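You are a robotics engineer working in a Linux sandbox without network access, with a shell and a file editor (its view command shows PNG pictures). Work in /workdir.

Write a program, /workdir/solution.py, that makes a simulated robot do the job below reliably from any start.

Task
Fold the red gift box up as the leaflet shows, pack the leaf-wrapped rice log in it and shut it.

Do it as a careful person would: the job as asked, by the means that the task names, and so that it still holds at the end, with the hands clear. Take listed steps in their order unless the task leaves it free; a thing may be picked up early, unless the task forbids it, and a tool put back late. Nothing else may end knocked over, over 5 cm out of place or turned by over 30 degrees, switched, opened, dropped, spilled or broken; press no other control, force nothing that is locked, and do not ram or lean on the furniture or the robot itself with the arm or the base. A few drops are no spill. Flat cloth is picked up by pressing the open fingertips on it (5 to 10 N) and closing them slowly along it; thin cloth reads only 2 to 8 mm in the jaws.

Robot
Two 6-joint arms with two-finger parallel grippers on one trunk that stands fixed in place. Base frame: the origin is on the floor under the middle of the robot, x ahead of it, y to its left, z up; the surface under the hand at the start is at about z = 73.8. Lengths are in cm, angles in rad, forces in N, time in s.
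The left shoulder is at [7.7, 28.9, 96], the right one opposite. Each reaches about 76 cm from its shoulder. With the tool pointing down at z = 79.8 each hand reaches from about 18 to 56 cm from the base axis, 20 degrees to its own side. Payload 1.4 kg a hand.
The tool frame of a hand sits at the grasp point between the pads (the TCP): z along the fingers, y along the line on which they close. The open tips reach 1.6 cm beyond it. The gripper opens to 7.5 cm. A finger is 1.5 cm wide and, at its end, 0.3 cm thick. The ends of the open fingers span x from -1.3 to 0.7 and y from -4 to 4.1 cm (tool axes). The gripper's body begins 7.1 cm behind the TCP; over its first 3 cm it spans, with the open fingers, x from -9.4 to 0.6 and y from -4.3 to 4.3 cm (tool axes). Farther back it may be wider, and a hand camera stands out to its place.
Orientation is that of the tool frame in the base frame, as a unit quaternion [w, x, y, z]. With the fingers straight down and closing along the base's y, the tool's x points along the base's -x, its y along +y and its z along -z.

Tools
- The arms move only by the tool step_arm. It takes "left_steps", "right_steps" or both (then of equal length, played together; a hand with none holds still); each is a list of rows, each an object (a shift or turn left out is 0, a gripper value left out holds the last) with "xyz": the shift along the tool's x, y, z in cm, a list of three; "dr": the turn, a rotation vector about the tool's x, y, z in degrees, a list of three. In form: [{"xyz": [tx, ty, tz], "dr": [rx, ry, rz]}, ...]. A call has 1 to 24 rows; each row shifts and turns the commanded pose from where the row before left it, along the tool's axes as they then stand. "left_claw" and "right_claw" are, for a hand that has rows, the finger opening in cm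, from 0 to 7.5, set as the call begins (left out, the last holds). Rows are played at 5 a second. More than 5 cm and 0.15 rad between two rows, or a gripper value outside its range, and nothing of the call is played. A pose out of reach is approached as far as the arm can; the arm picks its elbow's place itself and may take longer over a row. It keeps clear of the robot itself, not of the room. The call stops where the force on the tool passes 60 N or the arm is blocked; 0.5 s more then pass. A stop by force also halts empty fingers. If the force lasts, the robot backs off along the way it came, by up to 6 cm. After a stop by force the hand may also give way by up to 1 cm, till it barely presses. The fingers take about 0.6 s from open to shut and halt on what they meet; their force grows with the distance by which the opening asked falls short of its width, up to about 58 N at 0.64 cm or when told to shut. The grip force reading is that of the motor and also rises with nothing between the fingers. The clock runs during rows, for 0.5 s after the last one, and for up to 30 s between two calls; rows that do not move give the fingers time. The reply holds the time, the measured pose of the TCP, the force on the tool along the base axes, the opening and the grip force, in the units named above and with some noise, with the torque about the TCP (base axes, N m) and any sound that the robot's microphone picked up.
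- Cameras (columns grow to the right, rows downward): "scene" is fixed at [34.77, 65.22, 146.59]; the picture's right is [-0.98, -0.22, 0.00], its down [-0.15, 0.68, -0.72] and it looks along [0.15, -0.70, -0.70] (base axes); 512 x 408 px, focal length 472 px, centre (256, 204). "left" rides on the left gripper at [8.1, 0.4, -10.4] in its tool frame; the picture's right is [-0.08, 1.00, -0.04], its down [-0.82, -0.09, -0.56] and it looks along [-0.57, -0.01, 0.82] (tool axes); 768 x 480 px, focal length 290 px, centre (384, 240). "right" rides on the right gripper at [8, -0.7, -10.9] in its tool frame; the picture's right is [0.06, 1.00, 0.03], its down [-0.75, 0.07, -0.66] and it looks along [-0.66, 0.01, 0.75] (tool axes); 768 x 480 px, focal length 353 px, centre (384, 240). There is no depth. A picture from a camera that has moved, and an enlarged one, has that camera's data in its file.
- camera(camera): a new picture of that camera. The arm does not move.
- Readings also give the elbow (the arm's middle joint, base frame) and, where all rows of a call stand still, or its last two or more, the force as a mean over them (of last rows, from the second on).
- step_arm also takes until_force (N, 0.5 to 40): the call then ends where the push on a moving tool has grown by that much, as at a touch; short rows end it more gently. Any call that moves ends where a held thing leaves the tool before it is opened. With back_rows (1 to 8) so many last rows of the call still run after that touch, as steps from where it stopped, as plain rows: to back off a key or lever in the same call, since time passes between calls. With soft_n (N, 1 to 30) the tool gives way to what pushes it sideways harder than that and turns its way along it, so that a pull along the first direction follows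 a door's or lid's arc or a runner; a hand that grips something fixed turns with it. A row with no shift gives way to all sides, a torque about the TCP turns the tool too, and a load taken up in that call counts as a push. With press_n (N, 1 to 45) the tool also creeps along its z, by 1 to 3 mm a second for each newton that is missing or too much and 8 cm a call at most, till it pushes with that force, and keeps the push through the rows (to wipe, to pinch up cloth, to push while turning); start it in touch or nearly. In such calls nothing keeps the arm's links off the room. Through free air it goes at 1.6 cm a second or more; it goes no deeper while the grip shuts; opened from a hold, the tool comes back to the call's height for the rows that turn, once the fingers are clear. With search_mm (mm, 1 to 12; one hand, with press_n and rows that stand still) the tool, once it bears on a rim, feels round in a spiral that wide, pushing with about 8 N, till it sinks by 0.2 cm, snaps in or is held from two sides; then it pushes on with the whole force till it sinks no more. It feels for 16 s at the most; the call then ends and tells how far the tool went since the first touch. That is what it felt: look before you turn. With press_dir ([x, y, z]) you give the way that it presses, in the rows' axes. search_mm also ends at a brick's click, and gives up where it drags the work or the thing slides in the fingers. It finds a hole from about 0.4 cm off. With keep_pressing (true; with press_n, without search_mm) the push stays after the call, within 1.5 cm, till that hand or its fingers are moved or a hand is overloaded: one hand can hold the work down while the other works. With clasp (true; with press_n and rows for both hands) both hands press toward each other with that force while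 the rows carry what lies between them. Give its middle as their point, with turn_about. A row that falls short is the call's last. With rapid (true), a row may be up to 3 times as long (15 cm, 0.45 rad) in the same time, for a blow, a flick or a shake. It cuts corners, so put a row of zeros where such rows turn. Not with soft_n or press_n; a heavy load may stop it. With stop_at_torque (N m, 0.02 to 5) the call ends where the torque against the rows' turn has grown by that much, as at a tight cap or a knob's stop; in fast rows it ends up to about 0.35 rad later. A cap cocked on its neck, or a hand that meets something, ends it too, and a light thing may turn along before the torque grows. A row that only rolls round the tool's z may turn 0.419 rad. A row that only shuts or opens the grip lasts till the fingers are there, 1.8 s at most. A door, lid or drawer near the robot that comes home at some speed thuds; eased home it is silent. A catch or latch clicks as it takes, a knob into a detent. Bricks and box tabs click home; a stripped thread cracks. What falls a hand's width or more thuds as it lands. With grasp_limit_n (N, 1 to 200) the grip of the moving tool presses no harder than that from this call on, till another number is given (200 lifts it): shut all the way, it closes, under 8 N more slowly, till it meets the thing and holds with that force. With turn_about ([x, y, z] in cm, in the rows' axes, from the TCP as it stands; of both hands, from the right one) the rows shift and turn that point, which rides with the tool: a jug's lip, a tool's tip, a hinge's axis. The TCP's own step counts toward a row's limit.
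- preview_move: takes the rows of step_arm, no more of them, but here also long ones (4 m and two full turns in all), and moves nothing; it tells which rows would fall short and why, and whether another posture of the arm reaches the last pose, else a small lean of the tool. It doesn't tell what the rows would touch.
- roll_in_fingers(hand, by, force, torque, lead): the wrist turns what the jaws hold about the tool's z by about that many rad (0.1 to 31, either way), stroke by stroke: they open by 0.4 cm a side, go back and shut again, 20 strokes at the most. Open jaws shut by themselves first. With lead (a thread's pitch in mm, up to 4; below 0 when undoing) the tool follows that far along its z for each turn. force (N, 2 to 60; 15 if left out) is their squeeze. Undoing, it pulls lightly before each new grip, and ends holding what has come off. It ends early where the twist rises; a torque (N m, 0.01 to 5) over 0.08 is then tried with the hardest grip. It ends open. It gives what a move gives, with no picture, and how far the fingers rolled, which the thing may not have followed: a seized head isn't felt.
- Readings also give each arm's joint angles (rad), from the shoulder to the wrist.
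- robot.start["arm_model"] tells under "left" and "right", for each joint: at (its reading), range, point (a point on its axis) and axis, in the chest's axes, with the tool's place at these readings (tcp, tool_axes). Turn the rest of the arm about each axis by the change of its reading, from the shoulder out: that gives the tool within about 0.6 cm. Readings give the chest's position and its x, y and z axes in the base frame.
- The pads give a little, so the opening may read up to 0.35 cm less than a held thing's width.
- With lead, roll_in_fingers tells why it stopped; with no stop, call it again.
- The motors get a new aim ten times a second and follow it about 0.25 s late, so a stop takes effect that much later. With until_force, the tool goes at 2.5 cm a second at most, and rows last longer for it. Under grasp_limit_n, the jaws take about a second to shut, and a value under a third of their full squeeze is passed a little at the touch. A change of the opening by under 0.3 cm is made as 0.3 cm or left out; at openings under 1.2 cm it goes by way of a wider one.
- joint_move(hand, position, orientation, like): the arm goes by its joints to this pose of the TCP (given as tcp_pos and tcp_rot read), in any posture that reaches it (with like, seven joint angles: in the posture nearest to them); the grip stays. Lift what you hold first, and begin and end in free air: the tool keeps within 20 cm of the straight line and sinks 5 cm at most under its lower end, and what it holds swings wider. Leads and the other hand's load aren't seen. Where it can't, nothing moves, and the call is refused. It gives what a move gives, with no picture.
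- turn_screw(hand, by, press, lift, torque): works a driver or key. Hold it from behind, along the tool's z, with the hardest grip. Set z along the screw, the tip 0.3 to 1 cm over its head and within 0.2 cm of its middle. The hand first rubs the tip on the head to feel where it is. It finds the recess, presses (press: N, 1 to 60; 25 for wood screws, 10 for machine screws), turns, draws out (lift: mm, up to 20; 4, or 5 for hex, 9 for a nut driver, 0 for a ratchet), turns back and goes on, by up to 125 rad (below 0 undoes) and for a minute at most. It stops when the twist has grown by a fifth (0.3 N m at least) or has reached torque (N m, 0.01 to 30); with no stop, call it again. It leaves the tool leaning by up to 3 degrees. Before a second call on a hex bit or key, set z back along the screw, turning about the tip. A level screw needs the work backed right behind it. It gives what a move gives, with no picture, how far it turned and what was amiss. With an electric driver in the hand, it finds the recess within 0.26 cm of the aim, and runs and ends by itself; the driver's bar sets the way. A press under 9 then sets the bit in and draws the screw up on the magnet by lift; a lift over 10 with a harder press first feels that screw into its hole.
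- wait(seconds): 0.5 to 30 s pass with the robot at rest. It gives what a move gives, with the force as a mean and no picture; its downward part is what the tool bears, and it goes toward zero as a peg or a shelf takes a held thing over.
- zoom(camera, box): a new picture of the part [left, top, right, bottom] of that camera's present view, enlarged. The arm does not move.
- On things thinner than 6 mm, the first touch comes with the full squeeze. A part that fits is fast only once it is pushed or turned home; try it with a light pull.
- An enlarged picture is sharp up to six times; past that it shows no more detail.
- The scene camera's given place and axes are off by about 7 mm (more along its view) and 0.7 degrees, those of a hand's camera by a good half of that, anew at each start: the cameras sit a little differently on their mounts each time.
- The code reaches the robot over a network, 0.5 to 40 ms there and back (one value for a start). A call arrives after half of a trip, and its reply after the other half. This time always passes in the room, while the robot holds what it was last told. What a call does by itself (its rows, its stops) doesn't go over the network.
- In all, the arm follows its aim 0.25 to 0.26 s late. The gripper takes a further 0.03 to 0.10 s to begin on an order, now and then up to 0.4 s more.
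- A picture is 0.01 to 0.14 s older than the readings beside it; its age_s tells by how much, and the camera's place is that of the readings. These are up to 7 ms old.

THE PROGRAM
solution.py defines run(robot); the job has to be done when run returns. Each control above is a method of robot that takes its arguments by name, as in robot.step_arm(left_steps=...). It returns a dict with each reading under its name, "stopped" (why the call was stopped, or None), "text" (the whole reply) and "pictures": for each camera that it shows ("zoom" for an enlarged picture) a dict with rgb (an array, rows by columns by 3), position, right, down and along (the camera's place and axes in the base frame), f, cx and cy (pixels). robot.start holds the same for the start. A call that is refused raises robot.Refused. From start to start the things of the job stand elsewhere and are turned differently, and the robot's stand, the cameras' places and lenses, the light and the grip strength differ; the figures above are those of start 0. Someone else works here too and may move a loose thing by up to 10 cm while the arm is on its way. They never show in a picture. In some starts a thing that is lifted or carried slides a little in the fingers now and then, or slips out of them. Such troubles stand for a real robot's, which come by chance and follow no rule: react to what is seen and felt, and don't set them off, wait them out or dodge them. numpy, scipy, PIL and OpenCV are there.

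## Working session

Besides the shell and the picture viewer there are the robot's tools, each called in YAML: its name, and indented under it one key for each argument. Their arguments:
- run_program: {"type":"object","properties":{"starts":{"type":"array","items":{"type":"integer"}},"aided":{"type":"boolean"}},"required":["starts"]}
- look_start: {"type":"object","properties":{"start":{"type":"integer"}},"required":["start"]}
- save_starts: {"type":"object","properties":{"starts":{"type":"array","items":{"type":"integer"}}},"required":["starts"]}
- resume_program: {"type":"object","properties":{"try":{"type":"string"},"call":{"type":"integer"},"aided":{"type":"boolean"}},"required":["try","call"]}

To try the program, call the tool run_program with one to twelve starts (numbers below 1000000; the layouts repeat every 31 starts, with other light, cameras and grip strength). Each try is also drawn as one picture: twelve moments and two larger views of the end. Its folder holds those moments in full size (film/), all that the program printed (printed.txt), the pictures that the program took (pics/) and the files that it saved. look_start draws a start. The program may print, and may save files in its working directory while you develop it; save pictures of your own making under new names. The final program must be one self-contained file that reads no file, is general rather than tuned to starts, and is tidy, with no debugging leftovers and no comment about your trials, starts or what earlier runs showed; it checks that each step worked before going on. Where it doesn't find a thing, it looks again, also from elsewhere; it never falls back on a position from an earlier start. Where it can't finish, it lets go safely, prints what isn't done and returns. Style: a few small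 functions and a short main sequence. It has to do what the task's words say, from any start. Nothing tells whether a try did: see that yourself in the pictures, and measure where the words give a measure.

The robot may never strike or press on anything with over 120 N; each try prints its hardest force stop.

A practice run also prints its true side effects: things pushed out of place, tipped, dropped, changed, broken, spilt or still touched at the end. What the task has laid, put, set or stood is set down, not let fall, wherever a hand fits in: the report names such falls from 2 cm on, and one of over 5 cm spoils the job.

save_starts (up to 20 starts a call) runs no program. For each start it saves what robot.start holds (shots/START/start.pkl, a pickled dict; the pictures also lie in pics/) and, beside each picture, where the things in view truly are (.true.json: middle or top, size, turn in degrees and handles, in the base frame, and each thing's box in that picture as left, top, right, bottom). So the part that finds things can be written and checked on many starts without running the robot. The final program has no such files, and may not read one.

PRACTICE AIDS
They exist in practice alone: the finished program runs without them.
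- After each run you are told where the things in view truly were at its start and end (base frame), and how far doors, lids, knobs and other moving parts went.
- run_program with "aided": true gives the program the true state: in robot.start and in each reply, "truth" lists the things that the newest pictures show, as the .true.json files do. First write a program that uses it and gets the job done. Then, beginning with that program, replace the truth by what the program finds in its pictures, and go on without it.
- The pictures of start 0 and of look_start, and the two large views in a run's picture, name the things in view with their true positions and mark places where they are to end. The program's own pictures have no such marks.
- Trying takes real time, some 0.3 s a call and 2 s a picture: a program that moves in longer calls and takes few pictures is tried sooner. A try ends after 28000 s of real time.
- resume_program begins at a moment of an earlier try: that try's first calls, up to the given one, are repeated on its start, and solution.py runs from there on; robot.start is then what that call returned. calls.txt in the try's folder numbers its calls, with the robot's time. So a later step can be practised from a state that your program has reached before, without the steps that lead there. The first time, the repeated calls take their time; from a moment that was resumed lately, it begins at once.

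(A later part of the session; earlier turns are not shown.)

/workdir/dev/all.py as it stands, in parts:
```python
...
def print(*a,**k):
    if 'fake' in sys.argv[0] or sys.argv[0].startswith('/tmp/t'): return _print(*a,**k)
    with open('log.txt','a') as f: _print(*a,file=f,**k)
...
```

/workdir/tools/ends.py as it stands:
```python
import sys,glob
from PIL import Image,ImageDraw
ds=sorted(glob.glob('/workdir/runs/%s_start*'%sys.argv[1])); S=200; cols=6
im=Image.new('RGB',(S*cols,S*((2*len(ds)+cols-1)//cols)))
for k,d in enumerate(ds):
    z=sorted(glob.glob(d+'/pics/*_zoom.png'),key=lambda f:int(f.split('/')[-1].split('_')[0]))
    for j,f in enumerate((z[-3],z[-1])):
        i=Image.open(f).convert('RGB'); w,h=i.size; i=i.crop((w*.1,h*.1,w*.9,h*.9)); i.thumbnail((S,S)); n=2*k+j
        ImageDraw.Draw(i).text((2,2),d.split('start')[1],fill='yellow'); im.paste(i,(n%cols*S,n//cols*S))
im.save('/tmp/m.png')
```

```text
truly, parts that move: red gift box left lid wing turns from 90 (shut) to 0 (open) degrees: -0 at the start, -0 to 165 on the way, 95.4 at the end; red gift box lid turns from 90 (shut) to 0 (open) degrees: -0 at the start, -50.9 to 91.2 on the way, 91.2 at the end; red gift box left back ear turns from 90 (shut) to 0 (open) degrees: -0 at the start, -8.1 to 171.6 on the way, 89.5 at the end; red gift box back wall turns from 90 (shut) to 0 (open) degrees: -0 at the start, -0.1 to 144.6 on the way, 91.3 at the end; red gift box tuck flap turns from 90 (shut) to 0 (open) degrees: 0 at the start, 0 to 114.4 on the way, 88.4 at the end; red gift box left outer wall turns from 90 (shut) to 0 (open) degrees: -0 at the start, -0.1 to 90.7 on the way, 89.6 at the end; red gift box left wall top turns from 90 (shut) to 0 (open) degrees: -0 at the start, -1.4 to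 102.2 on the way, 94.5 at the end; red gift box right lid wing turns from 90 (shut) to 0 (open) degrees: -0 at the start, -1.1 to 168.1 on the way, 97.9 at the end
The box is folded, packed and shut.

start 1245: the program ran to its end; ended at 1298 s after 687 calls; force stops 0; side effects: none; picture: runs/124_start1245/film.png
truly, at the start (base frame, cm): red gift box middle [43.8, 6.5, 73.2], turned -95.0 degrees; leaf-wrapped rice log middle [69.2, -15.1, 75.3], turned 52.0 degrees; red gift box inside top [44.2, 6.5, 73.3], turned -95.0 degrees; red gift box front wall middle [35.9, 7.2, 73.2], turned to -0.0 degrees (shut 90.0, open 0.0); red gift box left front ear middle [37.1, 18.2, 73.2], turned to -0.0 degrees (shut 90.0, open 0.0); red gift box right front ear middle [35.1, -3.8, 73.2], turned to -0.0 degrees (shut 90.0, open 0.0); red gift box right inner wall middle [42.2, -11.5, 73.2], turned to -0.0 degrees (shut 90.0, open 0.0); red gift box right wall top middle [42.4, -8.5, 73.2], turned to -0.0 degrees (shut 90.0, open 0.0); red gift box right outer wall middle [42.7, -5.4, 73.2], turned to 0.0 degrees (shut 90.0, open 0.0); red gift box left outer wall middle [44.9, 18.4, 73.2], turned to -0.0 degrees (shut 90.0, open 0.0); red gift box left wall top middle [45.2, 21.5, 73.2], turned to -0.0 degrees (shut 90.0, open 0.0); red gift box left inner wall middle [45.4, 24.5, 73.2], turned to -0.0 degrees (shut 90.0, open 0.0); red gift box back wall middle [51.7, 5.8, 73.2], turned to -0.0 degrees (shut 90.0, open 0.0); red gift box right back ear middle [50.6, -5.2, 73.2], turned to -0.0 degrees (shut 90.0, open 0.0); red gift box left back ear middle [52.6, 16.8, 73.2], turned to -0.0 degrees (shut 90.0, open 0.0); red gift box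 lid middle [59.5, 5.1, 73.2], turned to -0.0 degrees (shut 90.0, open 0.0)
truly, at the end (base frame, cm): red gift box left wall top middle [41.2, 12.5, 78.9], turned to 93.9 degrees (shut 90.0, open 0.0); red gift box left outer wall middle [41.2, 12.7, 76.1], turned to 89.5 degrees (shut 90.0, open 0.0); red gift box left lid wing middle [41.2, 11.6, 76.6], turned to 96.5 degrees (shut 90.0, open 0.0); red gift box left inner wall middle [41.2, 12.2, 76.1], turned to 85.3 degrees (shut 90.0, open 0.0); red gift box right wall top middle [40.8, -5.2, 78.9], turned to 94.9 degrees (shut 90.0, open 0.0); red gift box lid middle [41.0, 3.6, 78.7], turned to 91.2 degrees (shut 90.0, open 0.0); red gift box front wall middle [35.9, 3.8, 76.0], turned to 89.2 degrees (shut 90.0, open 0.0); red gift box tuck flap middle [36.1, 3.7, 75.9], turned to 88.4 degrees (shut 90.0, open 0.0); red gift box right outer wall middle [40.8, -5.5, 76.1], turned to 89.6 degrees (shut 90.0, open 0.0); red gift box right lid wing middle [40.8, -4.5, 76.6], turned to 93.6 degrees (shut 90.0, open 0.0); red gift box right inner wall middle [40.8, -4.9, 76.1], turned to 84.4 degrees (shut 90.0, open 0.0); red gift box back wall middle [46.0, 3.5, 76.1], turned to 91.2 degrees (shut 90.0, open 0.0); filter chamber middle [46.5, -50.6, 75.6], turned -91.0 degrees; glass with sweet milk middle [42.3, -58.1, 77.0], turned -67.0 degrees
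truly, parts that move: red gift box front wall turns from 90 (shut) to 0 (open) degrees: -0 at the start, -0 to 147.1 on the way, 89.2 at the end; red gift box left front ear turns from 90 (shut) to 0 (open) degrees: -0 at the start, -21.8 to 172 on the way, 89.5 at the end; red gift box right front ear turns from 90 (shut) to 0 (open) degrees: -0 at the start, -21.8 to 172 on the way, 89.9 at the end; red gift box right inner wall turns from 90 (shut) to 0 (open) degrees: -0 at the start, -0 to 105 on the way, 84.4 at the end; red gift box right wall top turns from 90 (shut) to 0 (open) degrees: -0 at the start, -0 to 103.5 on the way, 94.9 at the end; red gift box right outer wall turns from 90 (shut) to 0 (open) degrees: 0 at the start, -0.1 to 90.5 on the way, 89.6 at the end; red gift box left outer wall turns from 90 (shut) to 0 (open) degrees: -0 at the start, -0.1 to 90.7 on the way, 89.5 at the end; red gift box left wall top turns from 90 (shut) to 0 (open) degrees: -0 at the start, -0.1 to 100.5 on the way, 93.9 at the end
The box is folded, packed and shut.

start 1247: the program ran to its end; ended at 1282 s after 675 calls; force stops 0; side effects: none; picture: runs/124_start1247/film.png
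truly, at the start (base frame, cm): red gift box middle [57.2, 23.4, 75.1], turned 79.0 degrees; leaf-wrapped rice log middle [67.1, -1.6, 77.2], turned 101.0 degrees; red gift box inside top [56.8, 23.4, 75.2], turned 79.0 degrees; red gift box tuck flap middle [34.3, 27.9, 75.1], turned to 0.0 degrees (shut 90.0, open 0.0); red gift box lid middle [41.7, 26.5, 75.1], turned to -0.0 degrees (shut 90.0, open 0.0); red gift box left lid wing middle [39.5, 16.3, 75.1], turned to -0.0 degrees (shut 90.0, open 0.0); glass with sweet milk middle [45.4, -50.0, 79.2], turned -34.0 degrees; red gift box right lid wing middle [43.6, 36.6, 75.1], turned to -0.0 degrees (shut 90.0, open 0.0); red gift box back wall middle [49.4, 24.9, 75.1], turned to -0.0 degrees (shut 90.0, open 0.0); red gift box left back ear middle [47.4, 14.0, 75.1], turned to -0.0 degrees (shut 90.0, open 0.0); filter chamber middle [53.3, -37.3, 77.7], turned -35.0 degrees; red gift box right back ear middle [51.7, 35.7, 75.1], turned to -0.0 degrees (shut 90.0, open 0.0); red gift box left outer wall middle [54.8, 11.6, 75.1], turned to 0.0 degrees (shut 90.0, open 0.0); red gift box left wall top middle [54.2, 8.6, 75.1], turned to -0.0 degrees (shut 90.0, open 0.0); red gift box right outer wall middle [59.5, 35.1, 75.1], turned to -0.0 degrees (shut 90.0, open 0.0); red gift box left inner wall middle [53.6, 5.7, 75.1], turned to -0.0 degrees (shut 90.0, open 0.0)
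truly, at the end (base frame, cm): red gift box middle [42.8, 2.1, 75.0], turned -91.0 degrees; red gift box left wall top middle [42.9, 11.0, 80.7], turned to 94.1 degrees (shut 90.0, open 0.0); red gift box left outer wall middle [42.9, 11.2, 77.9], turned to 89.5 degrees (shut 90.0, open 0.0); red gift box left lid wing middle [42.9, 10.3, 78.4], turned to 93.2 degrees (shut 90.0, open 0.0); red gift box right wall top middle [42.7, -6.7, 80.7], turned to 95.3 degrees (shut 90.0, open 0.0); red gift box left inner wall middle [42.9, 10.7, 77.9], turned to 85.2 degrees (shut 90.0, open 0.0); red gift box right outer wall middle [42.7, -7.0, 77.9], turned to 89.6 degrees (shut 90.0, open 0.0); red gift box right lid wing middle [42.7, -5.9, 78.4], turned to 95.8 degrees (shut 90.0, open 0.0); red gift box right inner wall middle [42.7, -6.4, 77.9], turned to 83.9 degrees (shut 90.0, open 0.0); red gift box front wall middle [37.7, 2.2, 77.9], turned to 89.1 degrees (shut 90.0, open 0.0); red gift box tuck flap middle [37.9, 2.2, 77.8], turned to 88.5 degrees (shut 90.0, open 0.0); red gift box lid middle [42.8, 2.1, 80.5], turned to 91.1 degrees (shut 90.0, open 0.0); filter chamber middle [53.3, -37.3, 77.7], turned -35.0 degrees; red gift box back wall middle [47.8, 2.1, 77.9], turned to 91.3 degrees (shut 90.0, open 0.0)
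truly, parts that move: red gift box tuck flap turns from 90 (shut) to 0 (open) degrees: 0 at the start, 0 to 122.7 on the way, 88.5 at the end; red gift box lid turns from 90 (shut) to 0 (open) degrees: -0 at the start, -58.1 to 91.1 on the way, 91.1 at the end; red gift box left lid wing turns from 90 (shut) to 0 (open) degrees: -0 at the start, -0 to 161.1 on the way, 93.2 at the end; red gift box right lid wing turns from 90 (shut) to 0 (open) degrees: -0 at the start, -0.3 to 164.5 on the way, 95.8 at the end; red gift box back wall turns from 90 (shut) to 0 (open) degrees: -0 at the start, -0 to 146.4 on the way, 91.3 at the end; red gift box left back ear turns from 90 (shut) to 0 (open) degrees: -0 at the start, -10.6 to 160.9 on the way, 89.5 at the end; red gift box right back ear turns from 90 (shut) to 0 (open) degrees: -0 at the start, -10.6 to 165.2 on the way, 89.4 at the end; red gift box left outer wall turns from 90 (shut) to 0 (open) degrees: 0 at the start, -1.3 to 90.5 on the way, 89.5 at the end
The box is folded, packed and shut.

start 1249: the program ran to its end; ended at 1275 s after 676 calls; force stops 0; side effects: none; picture: runs/124_start1249/film.png
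truly, at the start (base frame, cm): red gift box middle [34.0, 15.9, 75.0], turned -149.0 degrees; leaf-wrapped rice log middle [39.8, -15.7, 77.1], turned 148.0 degrees; red gift box inside top [34.2, 15.6, 75.1], turned -149.0 degrees; filter chamber middle [34.9, -42.4, 77.5], turned -50.0 degrees; glass with sweet milk middle [29.9, -57.3, 78.9], turned -107.0 degrees; red gift box front wall middle [29.9, 22.7, 75.0], turned to -0.0 degrees (shut 90.0, open 0.0); red gift box left front ear middle [39.4, 28.3, 75.0], turned to -0.0 degrees (shut 90.0, open 0.0); red gift box left outer wall middle [44.2, 22.1, 75.0], turned to -0.0 degrees (shut 90.0, open 0.0); red gift box right front ear middle [20.5, 16.8, 75.0], turned to -0.0 degrees (shut 90.0, open 0.0); red gift box left wall top middle [46.8, 23.7, 75.0], turned to -0.0 degrees (shut 90.0, open 0.0); red gift box back wall middle [38.1, 9.1, 75.0], turned to -0.1 degrees (shut 90.0, open 0.0); red gift box right outer wall middle [23.8, 9.7, 75.0], turned to -0.0 degrees (shut 90.0, open 0.0); filter plate middle [50.2, -50.9, 75.9], turned -88.0 degrees; red gift box left inner wall middle [49.4, 25.3, 75.0], turned to -0.0 degrees (shut 90.0, open 0.0); red gift box left back ear middle [47.5, 15.0, 75.1], turned to -0.0 degrees (shut 90.0, open 0.0); red gift box right wall top middle [21.1, 8.1, 75.0], turned to -0.0 degrees (shut 90.0, open 0.0)
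truly, at the end (base frame, cm): red gift box middle [40.7, 3.3, 75.0], turned -91.0 degrees; red gift box left wall top middle [40.8, 12.1, 80.7], turned to 93.5 degrees (shut 90.0, open 0.0); red gift box left outer wall middle [40.8, 12.4, 77.9], turned to 89.5 degrees (shut 90.0, open 0.0); red gift box left lid wing middle [40.8, 11.3, 78.4], turned to 95.9 degrees (shut 90.0, open 0.0); red gift box left inner wall middle [40.8, 11.8, 77.9], turned to 85.7 degrees (shut 90.0, open 0.0); filter chamber middle [34.9, -42.4, 77.5], turned -50.0 degrees; red gift box right wall top middle [40.5, -5.6, 80.7], turned to 94.9 degrees (shut 90.0, open 0.0); red gift box right outer wall middle [40.5, -5.8, 77.9], turned to 89.6 degrees (shut 90.0, open 0.0); red gift box right lid wing middle [40.5, -4.8, 78.4], turned to 94.2 degrees (shut 90.0, open 0.0); red gift box right inner wall middle [40.5, -5.3, 77.9], turned to 84.4 degrees (shut 90.0, open 0.0); red gift box lid middle [40.7, 3.3, 80.5], turned to 91.2 degrees (shut 90.0, open 0.0); red gift box front wall middle [35.5, 3.4, 77.8], turned to 89.2 degrees (shut 90.0, open 0.0); red gift box tuck flap middle [35.7, 3.4, 77.8], turned to 88.4 degrees (shut 90.0, open 0.0); red gift box back wall middle [45.7, 3.2, 77.9], turned to 91.3 degrees (shut 90.0, open 0.0); glass with sweet milk middle [29.9, -57.3, 78.9], turned -107.0 degrees; filter plate middle [50.2, -50.9, 75.9], turned -88.0 degrees
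truly, parts that move: red gift box front wall turns from 90 (shut) to 0 (open) degrees: -0 at the start, -0 to 151.1 on the way, 89.2 at the end; red gift box left front ear turns from 90 (shut) to 0 (open) degrees: -0 at the start, -31.3 to 172 on the way, 89.5 at the end; red gift box left outer wall turns from 90 (shut) to 0 (open) degrees: -0 at the start, -0.2 to 90.6 on the way, 89.5 at the end; red gift box right front ear turns from 90 (shut) to 0 (open) degrees: -0 at the start, -31.3 to 172 on the way, 89.6 at the end; red gift box left wall top turns from 90 (shut) to 0 (open) degrees: -0 at the start, -2.6 to 101.8 on the way, 93.5 at the end; red gift box back wall turns from 90 (shut) to 0 (open) degrees: -0.1 at the start, -0.5 to 145.7 on the way, 91.3 at the end; red gift box right outer wall turns from 90 (shut) to 0 (open) degrees: -0 at the start, -0.1 to 90.5 on the way, 89.6 at the end; red gift box left inner wall turns from 90 (shut) to 0 (open) degrees: -0 at the start, -0 to 107.5 on the way, 85.7 at the end
The box is folded, packed and shut.

start 1252: the program ran to its end; ended at 1296 s after 689 calls; force stops 0; side effects: none; picture: runs/124_start1252/film.png
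truly, at the start (base frame, cm): red gift box middle [45.3, 14.3, 74.3], turned -17.0 degrees; leaf-wrapped rice log middle [67.2, -3.7, 76.4], turned 162.0 degrees; red gift box inside top [45.5, 14.7, 74.4], turned -17.0 degrees; glass with sweet milk middle [31.7, -39.8, 78.5], turned -69.0 degrees; red gift box left wall top middle [31.0, 18.8, 74.3], turned to -0.0 degrees (shut 90.0, open 0.0); red gift box left inner wall middle [28.1, 19.7, 74.3], turned to -0.0 degrees (shut 90.0, open 0.0); red gift box left back ear middle [37.1, 25.0, 74.3], turned to -0.0 degrees (shut 90.0, open 0.0); red gift box left outer wall middle [33.9, 17.8, 74.3], turned to -0.0 degrees (shut 90.0, open 0.0); red gift box left lid wing middle [40.2, 32.5, 74.3], turned to 0.0 degrees (shut 90.0, open 0.0); red gift box left front ear middle [32.5, 10.1, 74.3], turned to -0.0 degrees (shut 90.0, open 0.0); red gift box back wall middle [47.7, 21.9, 74.3], turned to -0.0 degrees (shut 90.0, open 0.0); filter chamber middle [45.3, -32.1, 77.0], turned -112.0 degrees; red gift box lid middle [50.0, 29.4, 74.3], turned to 0.0 degrees (shut 90.0, open 0.0); red gift box front wall middle [43.0, 6.7, 74.3], turned to -0.0 degrees (shut 90.0, open 0.0); red gift box tuck flap middle [52.3, 36.5, 74.3], turned to 0.0 degrees (shut 90.0, open 0.0); coffee serving tray middle [47.5, -61.7, 75.4], turned -41.0 degrees
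truly, at the end (base frame, cm): glass with sweet milk middle [31.7, -39.8, 78.5], turned -69.0 degrees; red gift box left wall top middle [40.3, 12.2, 80.0], turned to 93.7 degrees (shut 90.0, open 0.0); red gift box left outer wall middle [40.3, 12.4, 77.2], turned to 89.5 degrees (shut 90.0, open 0.0); red gift box left inner wall middle [40.2, 11.9, 77.2], turned to 85.6 degrees (shut 90.0, open 0.0); red gift box right wall top middle [39.8, -5.6, 80.0], turned to 94.4 degrees (shut 90.0, open 0.0); filter chamber middle [45.3, -32.1, 77.0], turned -112.0 degrees; red gift box right outer wall middle [39.8, -5.8, 77.2], turned to 89.5 degrees (shut 90.0, open 0.0); red gift box right lid wing middle [39.8, -4.8, 77.7], turned to 94.2 degrees (shut 90.0, open 0.0); red gift box right inner wall middle [39.8, -5.3, 77.2], turned to 84.9 degrees (shut 90.0, open 0.0); red gift box lid middle [40.0, 3.3, 79.8], turned to 91.1 degrees (shut 90.0, open 0.0); red gift box front wall middle [34.9, 3.5, 77.1], turned to 89.1 degrees (shut 90.0, open 0.0); red gift box tuck flap middle [35.1, 3.4, 77.0], turned to 88.4 degrees (shut 90.0, open 0.0); red gift box back wall middle [45.0, 3.2, 77.2], turned to 91.3 degrees (shut 90.0, open 0.0); filter plate middle [58.2, -43.4, 75.3], turned -44.0 degrees
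truly, parts that move: red gift box left wall top turns from 90 (shut) to 0 (open) degrees: -0 at the start, -0.3 to 103.2 on the way, 93.7 at the end; red gift box left inner wall turns from 90 (shut) to 0 (open) degrees: -0 at the start, -0.3 to 106.7 on the way, 85.6 at the end; red gift box left back ear turns from 90 (shut) to 0 (open) degrees: -0 at the start, -7.5 to 168.1 on the way, 89.5 at the end; red gift box left outer wall turns from 90 (shut) to 0 (open) degrees: -0 at the start, -0.1 to 90.6 on the way, 89.5 at the end; red gift box left lid wing turns from 90 (shut) to 0 (open) degrees: 0 at the start, 0 to 164.4 on the way, 95.7 at the end; red gift box left front ear turns from 90 (shut) to 0 (open) degrees: -0 at the start, -25.5 to 172 on the way, 89.5 at the end; red gift box back wall turns from 90 (shut) to 0 (open) degrees: -0 at the start, -0 to 144.4 on the way, 91.3 at the end; red gift box lid turns from 90 (shut) to 0 (open) degrees: 0 at the start, -50.8 to 91.1 on the way, 91.1 at the end
The box is folded, packed and shut.

start 1257: the program ran to its end; ended at 1608 s after 842 calls; force stops 0; side effects: none; picture: runs/124_start1257/film.png
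truly, at the start (base frame, cm): red gift box middle [36.3, 6.3, 73.7], turned -95.0 degrees; leaf-wrapped rice log middle [46.0, -20.4, 75.8], turned 148.0 degrees; red gift box inside top [36.7, 6.3, 73.8], turned -95.0 degrees; red gift box front wall middle [28.4, 7.1, 73.7], turned to -0.0 degrees (shut 90.0, open 0.0); red gift box left front ear middle [29.6, 18.1, 73.7], turned to -0.0 degrees (shut 90.0, open 0.0); red gift box left outer wall middle [37.4, 18.2, 73.7], turned to -0.0 degrees (shut 90.0, open 0.0); red gift box left wall top middle [37.7, 21.3, 73.7], turned to -0.0 degrees (shut 90.0, open 0.0); red gift box back wall middle [44.2, 5.6, 73.7], turned to -0.0 degrees (shut 90.0, open 0.0); red gift box left back ear middle [45.1, 16.6, 73.7], turned to -0.0 degrees (shut 90.0, open 0.0); red gift box left inner wall middle [37.9, 24.3, 73.7], turned to -0.0 degrees (shut 90.0, open 0.0); red gift box right front ear middle [27.5, -4.0, 73.7], turned to -0.0 degrees (shut 90.0, open 0.0); red gift box right outer wall middle [35.2, -5.6, 73.7], turned to -0.0 degrees (shut 90.0, open 0.0); filter chamber middle [34.3, -47.5, 76.0], turned -64.0 degrees; red gift box right back ear middle [43.0, -5.4, 73.7], turned to -0.0 degrees (shut 90.0, open 0.0); red gift box right wall top middle [34.9, -8.6, 73.7], turned to -0.0 degrees (shut 90.0, open 0.0); glass with sweet milk middle [36.7, -56.3, 77.4], turned -68.0 degrees
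truly, at the end (base frame, cm): red gift box left wall top middle [42.0, 11.6, 79.3], turned to 94.2 degrees (shut 90.0, open 0.0); red gift box left outer wall middle [42.0, 11.8, 76.5], turned to 89.6 degrees (shut 90.0, open 0.0); red gift box left lid wing middle [41.9, 10.8, 77.0], turned to 95.4 degrees (shut 90.0, open 0.0); red gift box left inner wall middle [42.0, 11.3, 76.5], turned to 85.1 degrees (shut 90.0, open 0.0); red gift box right wall top middle [41.8, -6.1, 79.3], turned to 94.5 degrees (shut 90.0, open 0.0); red gift box right front ear middle [38.9, -6.1, 76.4], turned to 89.8 degrees (shut 90.0, open 0.0); red gift box right outer wall middle [41.8, -6.4, 76.5], turned to 89.6 degrees (shut 90.0, open 0.0); red gift box right lid wing middle [41.8, -5.3, 77.0], turned to 94.8 degrees (shut 90.0, open 0.0); red gift box right inner wall middle [41.8, -5.8, 76.5], turned to 84.8 degrees (shut 90.0, open 0.0); filter chamber middle [34.3, -47.5, 76.0], turned -64.0 degrees; red gift box lid middle [41.9, 2.7, 79.1], turned to 91.1 degrees (shut 90.0, open 0.0); red gift box front wall middle [36.8, 2.8, 76.5], turned to 89.1 degrees (shut 90.0, open 0.0); red gift box tuck flap middle [37.0, 2.8, 76.4], turned to 88.4 degrees (shut 90.0, open 0.0); red gift box back wall middle [46.9, 2.7, 76.5], turned to 91.3 degrees (shut 90.0, open 0.0); glass with sweet milk middle [36.7, -56.3, 77.4], turned -68.0 degrees; filter plate middle [52.6, -49.0, 74.5], turned -102.0 degrees
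truly, parts that move: red gift box front wall turns from 90 (shut) to 0 (open) degrees: -0 at the start, -0 to 148 on the way, 89.1 at the end; red gift box left front ear turns from 90 (shut) to 0 (open) degrees: -0 at the start, -14.4 to 172 on the way, 89.5 at the end; red gift box left outer wall turns from 90 (shut) to 0 (open) degrees: -0 at the start, -1.5 to 90.8 on the way, 89.6 at the end; red gift box left wall top turns from 90 (shut) to 0 (open) degrees: -0 at the start, -4.6 to 102.4 on the way, 94.2 at the end; red gift box back wall turns from 90 (shut) to 0 (open) degrees: -0 at the start, -0.9 to 146.3 on the way, 91.3 at the end; red gift box left back ear turns from 90 (shut) to 0 (open) degrees: -0 at the start, -11.7 to 171.9 on the way, 89.5 at the end; red gift box left inner wall turns from 90 (shut) to 0 (open) degrees: -0 at the start, -0.1 to 104.9 on the way, 85.1 at the end; red gift box right front ear turns from 90 (shut) to 0 (open) degrees: -0 at the start, -14.4 to 172 on the way, 89.8 at the end
Trouble in raise_back: the back wall does not follow the lid
Trouble in raise_back: the back wall does not follow the lid
The box is folded, packed and shut.

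start 1259: the program ran to its end; ended at 1422 s after 720 calls; force stops 0; side effects: none; picture: runs/124_start1259/film.png
truly, at the start (base frame, cm): red gift box middle [46.8, 1.7, 74.7], turned -44.0 degrees; leaf-wrapped rice log middle [58.4, -22.4, 76.8], turned -39.0 degrees; red gift box inside top [47.1, 2.0, 74.8], turned -44.0 degrees; glass with sweet milk middle [38.9, -61.0, 78.5], turned -89.0 degrees; filter chamber middle [41.5, -50.7, 77.1], turned -132.0 degrees; red gift box left inner wall middle [33.8, 14.2, 74.7], turned to -0.0 degrees (shut 90.0, open 0.0); red gift box left front ear middle [33.5, 3.8, 74.7], turned to -0.0 degrees (shut 90.0, open 0.0); red gift box left wall top middle [36.0, 12.1, 74.7], turned to -0.0 degrees (shut 90.0, open 0.0); red gift box left outer wall middle [38.2, 10.0, 74.7], turned to -0.0 degrees (shut 90.0, open 0.0); red gift box left back ear middle [44.3, 14.9, 74.7], turned to -0.0 degrees (shut 90.0, open 0.0); red gift box front wall middle [41.3, -4.0, 74.7], turned to -0.0 degrees (shut 90.0, open 0.0); filter plate middle [58.2, -49.0, 75.5], turned -68.0 degrees; red gift box left lid wing middle [50.4, 20.3, 74.7], turned to -0.0 degrees (shut 90.0, open 0.0); red gift box back wall middle [52.4, 7.4, 74.7], turned to -0.0 degrees (shut 90.0, open 0.0); coffee serving tray middle [52.9, -79.1, 75.6], turned -68.0 degrees; filter press middle [40.1, -90.5, 76.2], turned -89.0 degrees
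truly, at the end (base frame, cm): red gift box left wall top middle [40.2, 12.3, 80.3], turned to 93.5 degrees (shut 90.0, open 0.0); red gift box left outer wall middle [40.2, 12.6, 77.5], turned to 89.5 degrees (shut 90.0, open 0.0); red gift box left lid wing middle [40.2, 11.5, 78.0], turned to 95.8 degrees (shut 90.0, open 0.0); red gift box left inner wall middle [40.2, 12.0, 77.5], turned to 85.7 degrees (shut 90.0, open 0.0); red gift box right wall top middle [40.5, -5.4, 80.3], turned to 93.7 degrees (shut 90.0, open 0.0); red gift box right outer wall middle [40.5, -5.6, 77.5], turned to 89.5 degrees (shut 90.0, open 0.0); red gift box lid middle [40.4, 3.5, 80.1], turned to 91.1 degrees (shut 90.0, open 0.0); red gift box right lid wing middle [40.5, -4.6, 78.0], turned to 93.9 degrees (shut 90.0, open 0.0); red gift box right inner wall middle [40.5, -5.1, 77.5], turned to 85.5 degrees (shut 90.0, open 0.0); red gift box front wall middle [35.2, 3.4, 77.5], turned to 89.1 degrees (shut 90.0, open 0.0); red gift box tuck flap middle [35.4, 3.4, 77.4], turned to 88.5 degrees (shut 90.0, open 0.0); red gift box back wall middle [45.4, 3.5, 77.5], turned to 91.3 degrees (shut 90.0, open 0.0); filter chamber middle [41.5, -50.7, 77.1], turned -132.0 degrees
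truly, parts that move: red gift box left inner wall turns from 90 (shut) to 0 (open) degrees: -0 at the start, -0.3 to 105.7 on the way, 85.7 at the end; red gift box left front ear turns from 90 (shut) to 0 (open) degrees: -0 at the start, -22.2 to 172 on the way, 89.5 at the end; red gift box left wall top turns from 90 (shut) to 0 (open) degrees: -0 at the start, -3.1 to 102.6 on the way, 93.5 at the end; red gift box left outer wall turns from 90 (shut) to 0 (open) degrees: -0 at the start, -0.5 to 90.7 on the way, 89.5 at the end; red gift box left back ear turns from 90 (shut) to 0 (open) degrees: -0 at the start, -11.2 to 169.7 on the way, 89.5 at the end; red gift box front wall turns from 90 (shut) to 0 (open) degrees: -0 at the start, -0 to 147.2 on the way, 89.1 at the end; red gift box left lid wing turns from 90 (shut) to 0 (open) degrees: -0 at the start, -0 to 164.6 on the way, 95.8 at the end; red gift box back wall turns from 90 (shut) to 0 (open) degrees: -0 at the start, -1.6 to 146 on the way, 91.3 at the end
The box is folded, packed and shut.

start 1265: the program ran to its end; ended at 1245 s after 664 calls; force stops 0; side effects: none; picture: runs/124_start1265/film.png
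truly, at the start (base frame, cm): red gift box middle [40.6, 5.2, 73.9], turned -103.0 degrees; leaf-wrapped rice log middle [63.2, -14.6, 76.0], turned 40.0 degrees; red gift box inside top [40.9, 5.1, 74.0], turned -103.0 degrees; red gift box left front ear middle [35.4, 17.7, 73.9], turned to -0.0 degrees (shut 90.0, open 0.0); red gift box left outer wall middle [43.2, 16.8, 73.9], turned to 0.0 degrees (shut 90.0, open 0.0); red gift box left wall top middle [43.9, 19.8, 73.9], turned to -0.0 degrees (shut 90.0, open 0.0); filter chamber middle [45.2, -48.2, 76.5], turned -132.0 degrees; glass with sweet milk middle [46.0, -58.7, 78.0], turned -140.0 degrees; red gift box left inner wall middle [44.5, 22.8, 73.9], turned to -0.0 degrees (shut 90.0, open 0.0); red gift box front wall middle [32.8, 6.9, 73.9], turned to -0.0 degrees (shut 90.0, open 0.0); red gift box left back ear middle [50.6, 14.3, 73.9], turned to -0.0 degrees (shut 90.0, open 0.0); red gift box back wall middle [48.3, 3.4, 73.9], turned to 0.0 degrees (shut 90.0, open 0.0); red gift box right front ear middle [30.5, -3.9, 73.9], turned to -0.0 degrees (shut 90.0, open 0.0); red gift box left lid wing middle [58.4, 11.8, 73.9], turned to -0.0 degrees (shut 90.0, open 0.0); red gift box right outer wall middle [37.9, -6.5, 73.9], turned to 0.0 degrees (shut 90.0, open 0.0); filter plate middle [57.8, -58.1, 74.8], turned -106.0 degrees
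truly, at the end (base frame, cm): red gift box middle [40.3, 3.1, 73.8], turned -90.0 degrees; red gift box left wall top middle [40.2, 12.0, 79.5], turned to 93.6 degrees (shut 90.0, open 0.0); red gift box left outer wall middle [40.2, 12.2, 76.7], turned to 89.5 degrees (shut 90.0, open 0.0); red gift box left lid wing middle [40.2, 11.2, 77.2], turned to 94.6 degrees (shut 90.0, open 0.0); red gift box left inner wall middle [40.2, 11.7, 76.7], turned to 85.6 degrees (shut 90.0, open 0.0); red gift box right wall top middle [40.4, -5.8, 79.5], turned to 92.9 degrees (shut 90.0, open 0.0); red gift box right outer wall middle [40.4, -6.0, 76.7], turned to 89.5 degrees (shut 90.0, open 0.0); red gift box lid middle [40.3, 3.1, 79.3], turned to 91.2 degrees (shut 90.0, open 0.0); red gift box right lid wing middle [40.3, -5.0, 77.2], turned to 94.3 degrees (shut 90.0, open 0.0); red gift box right inner wall middle [40.3, -5.5, 76.7], turned to 86.4 degrees (shut 90.0, open 0.0); red gift box front wall middle [35.2, 3.1, 76.7], turned to 89.2 degrees (shut 90.0, open 0.0); red gift box tuck flap middle [35.4, 3.1, 76.6], turned to 88.4 degrees (shut 90.0, open 0.0); red gift box back wall middle [45.3, 3.1, 76.7], turned to 91.2 degrees (shut 90.0, open 0.0); filter chamber middle [45.2, -48.2, 76.5], turned -132.0 degrees
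truly, parts that move: red gift box left front ear turns from 90 (shut) to 0 (open) degrees: -0 at the start, -14.7 to 172 on the way, 89.4 at the end; red gift box left outer wall turns from 90 (shut) to 0 (open) degrees: 0 at the start, -0.1 to 90.5 on the way, 89.5 at the end; red gift box left wall top turns from 90 (shut) to 0 (open) degrees: -0 at the start, -0.1 to 100.9 on the way, 93.6 at the end; red gift box left inner wall turns from 90 (shut) to 0 (open) degrees: -0 at the start, -0 to 106.4 on the way, 85.6 at the end; red gift box front wall turns from 90 (shut) to 0 (open) degrees: -0 at the start, -0 to 145.1 on the way, 89.2 at the end; red gift box left back ear turns from 90 (shut) to 0 (open) degrees: -0 at the start, -11.8 to 161.4 on the way, 89.5 at the end; red gift box back wall turns from 90 (shut) to 0 (open) degrees: 0 at the start, 0 to 146.3 on the way, 91.2 at the end; red gift box right front ear turns from 90 (shut) to 0 (open) degrees: -0 at the start, -14.7 to 172 on the way, 89.8 at the end
The box is folded, packed and shut.

start 1267: the program ran to its end; ended at 1368 s after 705 calls; force stops 0; side effects: none; picture: runs/124_start1267/film.png
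truly, at the start (base frame, cm): red gift box middle [55.3, 8.5, 73.6], turned 121.0 degrees; leaf-wrapped rice log middle [67.9, -16.1, 75.6], turned 73.0 degrees; red gift box inside top [55.0, 8.3, 73.7], turned 121.0 degrees; red gift box right lid wing middle [36.3, 9.1, 73.6], turned to -0.0 degrees (shut 90.0, open 0.0); red gift box right back ear middle [42.9, 13.9, 73.6], turned to -0.0 degrees (shut 90.0, open 0.0); red gift box right wall top middle [47.5, 21.3, 73.6], turned to -0.0 degrees (shut 90.0, open 0.0); red gift box right inner wall middle [45.9, 23.9, 73.6], turned to -0.0 degrees (shut 90.0, open 0.0); red gift box right outer wall middle [49.1, 18.7, 73.6], turned to 0.0 degrees (shut 90.0, open 0.0); red gift box lid middle [41.8, 0.3, 73.6], turned to -0.0 degrees (shut 90.0, open 0.0); red gift box tuck flap middle [35.4, -3.6, 73.5], turned to 0.0 degrees (shut 90.0, open 0.0); red gift box back wall middle [48.5, 4.4, 73.6], turned to -0.0 degrees (shut 90.0, open 0.0); red gift box right front ear middle [56.2, 22.0, 73.6], turned to 0.0 degrees (shut 90.0, open 0.0); red gift box left lid wing middle [47.1, -8.6, 73.6], turned to -0.0 degrees (shut 90.0, open 0.0); red gift box front wall middle [62.1, 12.6, 73.6], turned to -0.0 degrees (shut 90.0, open 0.0); red gift box left back ear middle [54.4, -5.0, 73.6], turned to -0.0 degrees (shut 90.0, open 0.0); red gift box left outer wall middle [61.5, -1.7, 73.6], turned to -0.0 degrees (shut 90.0, open 0.0)
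truly, at the end (base frame, cm): red gift box left wall top middle [39.6, 11.7, 79.2], turned to 93.5 degrees (shut 90.0, open 0.0); red gift box left outer wall middle [39.6, 12.0, 76.4], turned to 89.5 degrees (shut 90.0, open 0.0); red gift box left lid wing middle [39.6, 10.9, 76.9], turned to 95.7 degrees (shut 90.0, open 0.0); red gift box left inner wall middle [39.6, 11.4, 76.4], turned to 85.7 degrees (shut 90.0, open 0.0); red gift box right wall top middle [39.5, -6.0, 79.2], turned to 93.9 degrees (shut 90.0, open 0.0); red gift box right outer wall middle [39.5, -6.2, 76.4], turned to 89.5 degrees (shut 90.0, open 0.0); red gift box right lid wing middle [39.5, -5.2, 76.9], turned to 94.7 degrees (shut 90.0, open 0.0); red gift box right inner wall middle [39.5, -5.7, 76.4], turned to 85.4 degrees (shut 90.0, open 0.0); red gift box lid middle [39.6, 2.9, 79.0], turned to 91.1 degrees (shut 90.0, open 0.0); red gift box front wall middle [34.4, 2.9, 76.4], turned to 89.1 degrees (shut 90.0, open 0.0); red gift box tuck flap middle [34.6, 2.9, 76.3], turned to 88.5 degrees (shut 90.0, open 0.0); red gift box back wall middle [44.6, 2.8, 76.4], turned to 91.3 degrees (shut 90.0, open 0.0); glass with sweet milk middle [47.7, -47.3, 77.3], turned -102.0 degrees; filter chamber middle [57.2, -42.3, 75.9], turned -85.0 degrees
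truly, parts that move: red gift box right lid wing turns from 90 (shut) to 0 (open) degrees: -0 at the start, -0 to 162.8 on the way, 94.7 at the end; red gift box right back ear turns from 90 (shut) to 0 (open) degrees: -0 at the start, -16.8 to 166.4 on the way, 89.9 at the end; red gift box right wall top turns from 90 (shut) to 0 (open) degrees: -0 at the start, -2.6 to 102.8 on the way, 93.9 at the end; red gift box right inner wall turns from 90 (shut) to 0 (open) degrees: -0 at the start, -0 to 108 on the way, 85.4 at the end; red gift box right outer wall turns from 90 (shut) to 0 (open) degrees: 0 at the start, -0.2 to 90.5 on the way, 89.5 at the end; red gift box lid turns from 90 (shut) to 0 (open) degrees: -0 at the start, -53.2 to 91.1 on the way, 91.1 at the end; red gift box tuck flap turns from 90 (shut) to 0 (open) degrees: 0 at the start, 0 to 131.1 on the way, 88.5 at the end; red gift box back wall turns from 90 (shut) to 0 (open) degrees: -0 at the start, -0.3 to 148.1 on the way, 91.3 at the end
The box is folded, packed and shut.

start 1269: the program ran to its end; ended at 1628 s after 807 calls; force stops 0; side effects: none; picture: runs/124_start1269/film.png
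truly, at the start (base frame, cm): red gift box middle [42.2, -1.0, 73.3], turned 4.0 degrees; leaf-wrapped rice log middle [72.3, -10.6, 75.4], turned -101.0 degrees; red gift box inside top [42.2, -0.6, 73.4], turned 4.0 degrees; red gift box left lid wing middle [30.9, 14.2, 73.3], turned to -0.0 degrees (shut 90.0, open 0.0); red gift box left back ear middle [30.7, 6.1, 73.3], turned to -0.0 degrees (shut 90.0, open 0.0); red gift box left front ear middle [31.7, -9.4, 73.3], turned to -0.0 degrees (shut 90.0, open 0.0); red gift box lid middle [41.2, 14.8, 73.3], turned to -0.0 degrees (shut 90.0, open 0.0); red gift box front wall middle [42.7, -8.9, 73.3], turned to -0.0 degrees (shut 90.0, open 0.0); red gift box back wall middle [41.7, 7.0, 73.3], turned to 0.0 degrees (shut 90.0, open 0.0); red gift box left outer wall middle [30.3, -1.7, 73.3], turned to 0.0 degrees (shut 90.0, open 0.0); red gift box tuck flap middle [40.8, 22.3, 73.3], turned to 0.0 degrees (shut 90.0, open 0.0); red gift box left wall top middle [27.2, -1.9, 73.3], turned to -0.0 degrees (shut 90.0, open 0.0); red gift box left inner wall middle [24.2, -2.1, 73.3], turned to -0.0 degrees (shut 90.0, open 0.0); red gift box right front ear middle [53.7, -8.1, 73.3], turned to -0.0 degrees (shut 90.0, open 0.0); red gift box right lid wing middle [51.6, 15.5, 73.3], turned to -0.0 degrees (shut 90.0, open 0.0); red gift box right back ear middle [52.8, 7.5, 73.3], turned to -0.0 degrees (shut 90.0, open 0.0)
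truly, at the end (base frame, cm): red gift box left wall top middle [40.9, 12.6, 79.0], turned to 93.6 degrees (shut 90.0, open 0.0); red gift box left outer wall middle [40.9, 12.8, 76.2], turned to 89.5 degrees (shut 90.0, open 0.0); red gift box left lid wing middle [40.8, 11.7, 76.7], turned to 96.5 degrees (shut 90.0, open 0.0); red gift box left inner wall middle [40.9, 12.3, 76.2], turned to 85.6 degrees (shut 90.0, open 0.0); red gift box right wall top middle [40.3, -5.1, 79.0], turned to 94.3 degrees (shut 90.0, open 0.0); red gift box lid middle [40.6, 3.7, 78.8], turned to 91.2 degrees (shut 90.0, open 0.0); red gift box front wall middle [35.5, 3.9, 76.1], turned to 89.2 degrees (shut 90.0, open 0.0); red gift box right outer wall middle [40.3, -5.4, 76.2], turned to 89.6 degrees (shut 90.0, open 0.0); red gift box tuck flap middle [35.7, 3.9, 76.0], turned to 88.4 degrees (shut 90.0, open 0.0); red gift box right lid wing middle [40.3, -4.3, 76.7], turned to 95.9 degrees (shut 90.0, open 0.0); red gift box right inner wall middle [40.3, -4.8, 76.2], turned to 84.9 degrees (shut 90.0, open 0.0); glass with sweet milk middle [30.7, -52.2, 77.3], turned -72.0 degrees; red gift box back wall middle [45.6, 3.6, 76.2], turned to 91.3 degrees (shut 90.0, open 0.0); filter chamber middle [46.4, -46.2, 75.8], turned -132.0 degrees; filter plate middle [55.7, -48.6, 74.2], turned -130.0 degrees
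truly, parts that move: red gift box left lid wing turns from 90 (shut) to 0 (open) degrees: -0 at the start, -0 to 167.9 on the way, 96.5 at the end; red gift box left back ear turns from 90 (shut) to 0 (open) degrees: -0 at the start, -8.3 to 164.6 on the way, 89.5 at the end; red gift box left front ear turns from 90 (shut) to 0 (open) degrees: -0 at the start, -26.6 to 172 on the way, 89.5 at the end; red gift box lid turns from 90 (shut) to 0 (open) degrees: -0 at the start, -60.4 to 91.2 on the way, 91.2 at the end; red gift box front wall turns from 90 (shut) to 0 (open) degrees: -0 at the start, -0 to 148.8 on the way, 89.2 at the end; red gift box back wall turns from 90 (shut) to 0 (open) degrees: 0 at the start, -1.2 to 145 on the way, 91.3 at the end; red gift box left outer wall turns from 90 (shut) to 0 (open) degrees: 0 at the start, -0.1 to 90.5 on the way, 89.5 at the end; red gift box tuck flap turns from 90 (shut) to 0 (open) degrees: 0 at the start, 0 to 120.7 on the way, 88.4 at the end
The box is folded, packed and shut.
```

```bash
cd /workdir; python3 tools/ends.py 124; md5sum solution.py bak/124/solution.py runs/124_start1269/solution.py; grep -nE "open\(|pickle|imread|imwrite|truth|\bos\." solution.py; grep -n "#" solution.py; sed -n 1,8p solution.py; tail -32 solution.py
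```

```text
4d43e79a7381779464b8948cba3f806d  solution.py
4d43e79a7381779464b8948cba3f806d  bak/124/solution.py
4d43e79a7381779464b8948cba3f806d  runs/124_start1269/solution.py
31:# ---------------------------------------------------------------- geometry
89:# -------------------------------------------------------------------- arms
297:# ---------------------------------------------------------- the flat blank
299:# Half of the blank's outline (cm): u runs from the front wall to the lid, v to the left.
413:# ------------------------------------------------------------- calibration
519:# ------------------------------------------------------- the box as it folds
741:# ------------------------------------------------------ the log and the table
812:# ------------------------------------------------------------ moving things
1068:# ------------------------------------------------------------------ folding
1338:# ------------------------------------------------------------------ the lid
1436:# ---------------------------------------------------------------- the steps
"""Fold the gift box from its flat blank, pack the rice log in it and shut it.

The flat blank serves as a target to calibrate both hands. After each fold a hinged model of the box is
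fitted to the pictures, and the fold is repeated until it holds. Lengths are in cm, with z = 0 on the
table top. A place is (x, y, heading in rad); bends and leans are in degrees.
"""
import contextlib
import functools
            if arm.tip()[0][2] < 22:
                draw_back(rig, arm, min(arm.opening + 2.5, 7.5), 7)
        with contextlib.suppress(Trouble, rig.robot.Refused):
            stand_by(rig, arm)


def carry_out(rig, step):
    """Do a step, starting it afresh when it goes wrong. Returns whether it is done."""
    for attempt in range(3):
        try:
            if rig.goal is not None:
                if attempt:
                    survey(rig, rig.box.angles)
                put_in_place(rig)
            step(rig)
            return True
        except (Trouble, rig.robot.Refused, ValueError, IndexError) as trouble:
            print(f"Trouble in {step.__name__}: {trouble}")
            hands_off(rig)
    return False


STEPS = set_up, lay_ready, raise_front, raise_back, face_front, lift_sides, fold_ears, roll_left, roll_right, pack, fold_flaps, shut


def run(robot):
    rig = Rig(robot)
    for number, step in enumerate(STEPS):
        if not carry_out(rig, step):
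            print("Not done:", ", ".join(left.__name__.replace("_", " ") for left in STEPS[number:]))
            return
    print("The box is folded, packed and shut.")
```

View /tmp/m.png

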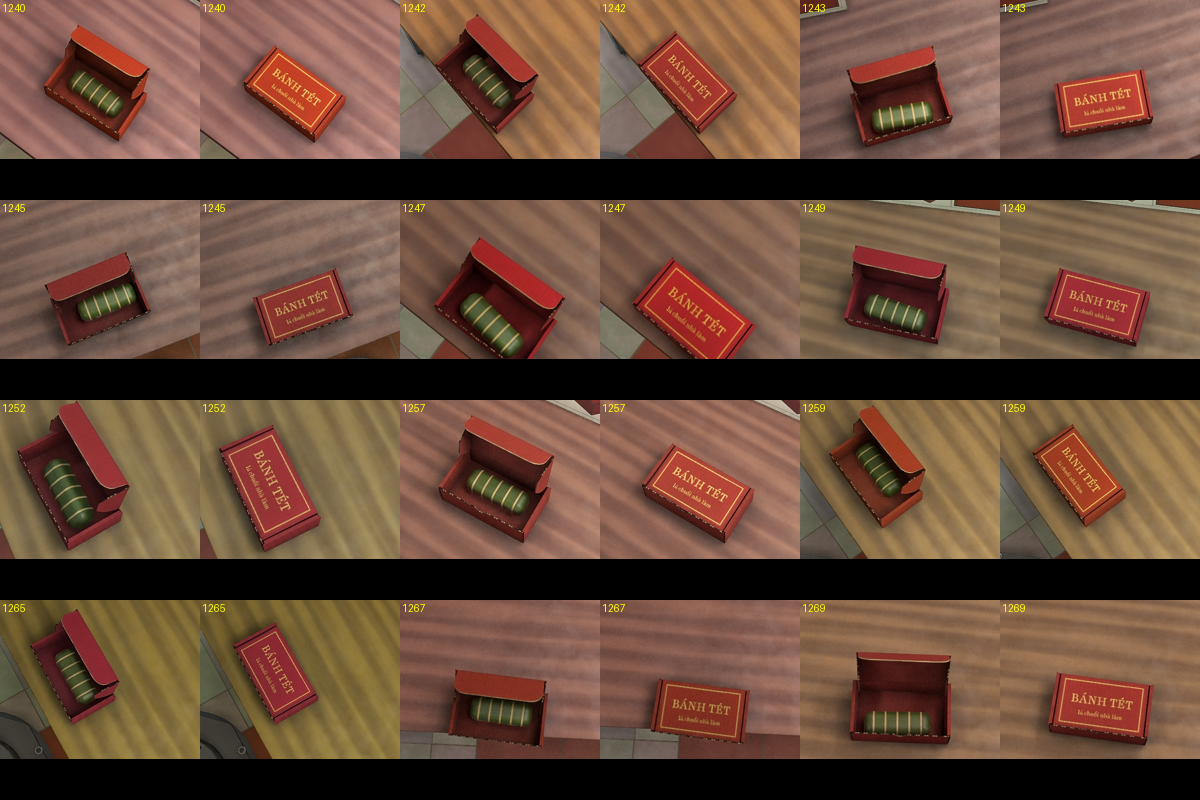

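```bash
cd /workdir; cat runs/124_*/calls.txt | awk 'NF>4' | head; grep -n "def pack_log" -A32 solution.py; python3 - <<'E'
import glob,os,re
for d in sorted(glob.glob('runs/124_*')):
    fs=sorted(glob.glob(d+'/pics/*.png'),key=lambda f:int(os.path.basename(f).split('_')[0]))
    c=''.join(os.path.basename(f).split('_')[1][0] for f in fs)
    print(d[-4:],re.sub(r'szl{4,}szr{4,}sz','C',c).replace('lrz','.'))
E
```

```text
1326:def pack_log(rig, box, squeeze):
1327-    """Grip the log softly and carry it over the box's side and down onto the base, for as long as the jaws feel it."""
1328-    arm = rig.right
1329-    p, R = straddle_log(rig, lambda log: plan_carry(arm, log, box))[1]
1330-    rig.grip(arm, 0, 8, grasp_limit_n=squeeze)
1331-    beside = p + 24 * heading(box.heading - 90)
1332-    for way in ([(arm.tip(arm.aim)[0] + 5 * UP, None)], [(beside + 10.5 * UP, R), (p + 10.5 * UP, R)], [(p + CARD * UP, R)]):
1333-        if arm.opening > 3.4:
1334-            rig.move(arm, way, 1.3, rest=2)
1335-    let_go(rig, arm)
1336-
1337-
1338-# ------------------------------------------------------------------ the lid
1339-
1340-def at_wing(arm, box, v, ahead, opening):
1341-    """The hand's pose beside the upright lid, with its front fingertip `ahead` of the lid's plane."""
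1342-    return by_finger(box.at(5.1 - ahead, arm.side * v, 10.7), box.hand(90 * arm.side, slant=64), opening, -heading(box.heading))
1343-
1344-
1345-def work_wing(rig, arm, box, steps):
1346-    for step in steps:
1347-        rig.move(arm, [at_wing(arm, box, *step)], 1.0, claw=step[2], grasp_limit_n=200)
1348-
1349-
1350-def hold_wing(rig, arm, box):
1351-    """Gather the lid upright by a flat wing and pinch that."""
1352-    ahead = 3.75 + 6 * np.tan(np.radians(box.angles["lid"]))
1353-    fly(rig, arm, at_wing(arm, box, 16, ahead, 7.5), 7.5)
1354-    work_wing(rig, arm, box, [(7.5, ahead, 7.5), (7.5, 2, 4), (7.5, 0, 0)])
1355-
1356-
1357-def hold_tuck(rig, arm, box):
1358-    """Pinch the tuck flap and stand the lid upright with it."""
1240 slrCssssrrssszlrslrslrslrslrsC..........................sssrrs.s.....
1242 slrCssssrrsssrrssszlrslrslrslrslrsC...........................sssrrs.s.....
1243 slrCssssrrssszlrsC............................sssrrs.s......
1245 slrCssssrrrsssrrsssrrssszlrslrslrslrslrslrslrsC...........................sssrrs.s.....
1247 slrCssssrrsssrrsssrrssszlrslrslrslrslrslrsC...........................sssrrs.s.....
1249 slrCssssrrsssrrssszlrslrslrslrslrslrslrsC...........................sssrrs.s.....
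1252 slrCssssrrsssrsslrrsssrrssszlrslrslrslrslrslrslrsC...........................sssrrs.s.....
1257 slrCssssrrsssrrsssrrsssrrssszlrslrslrslrsC....................................sssrrs.s.......
1259 slrCssssrrsssrrssszlrslrslrslrslrsC................................sssrrs.s.....
1265 slrCssssrrsssrrssszlrslrslrslrslrslrsC...........................sssrrs.s.....
1267 slrCssssrrsssrrsssrrssszlrslrslrslrslrslrsC.............................sssrrs.s.....
1269 slrCssssrrsssrrsssrrssszlrslrsC.......................................sssrrs.s......
```

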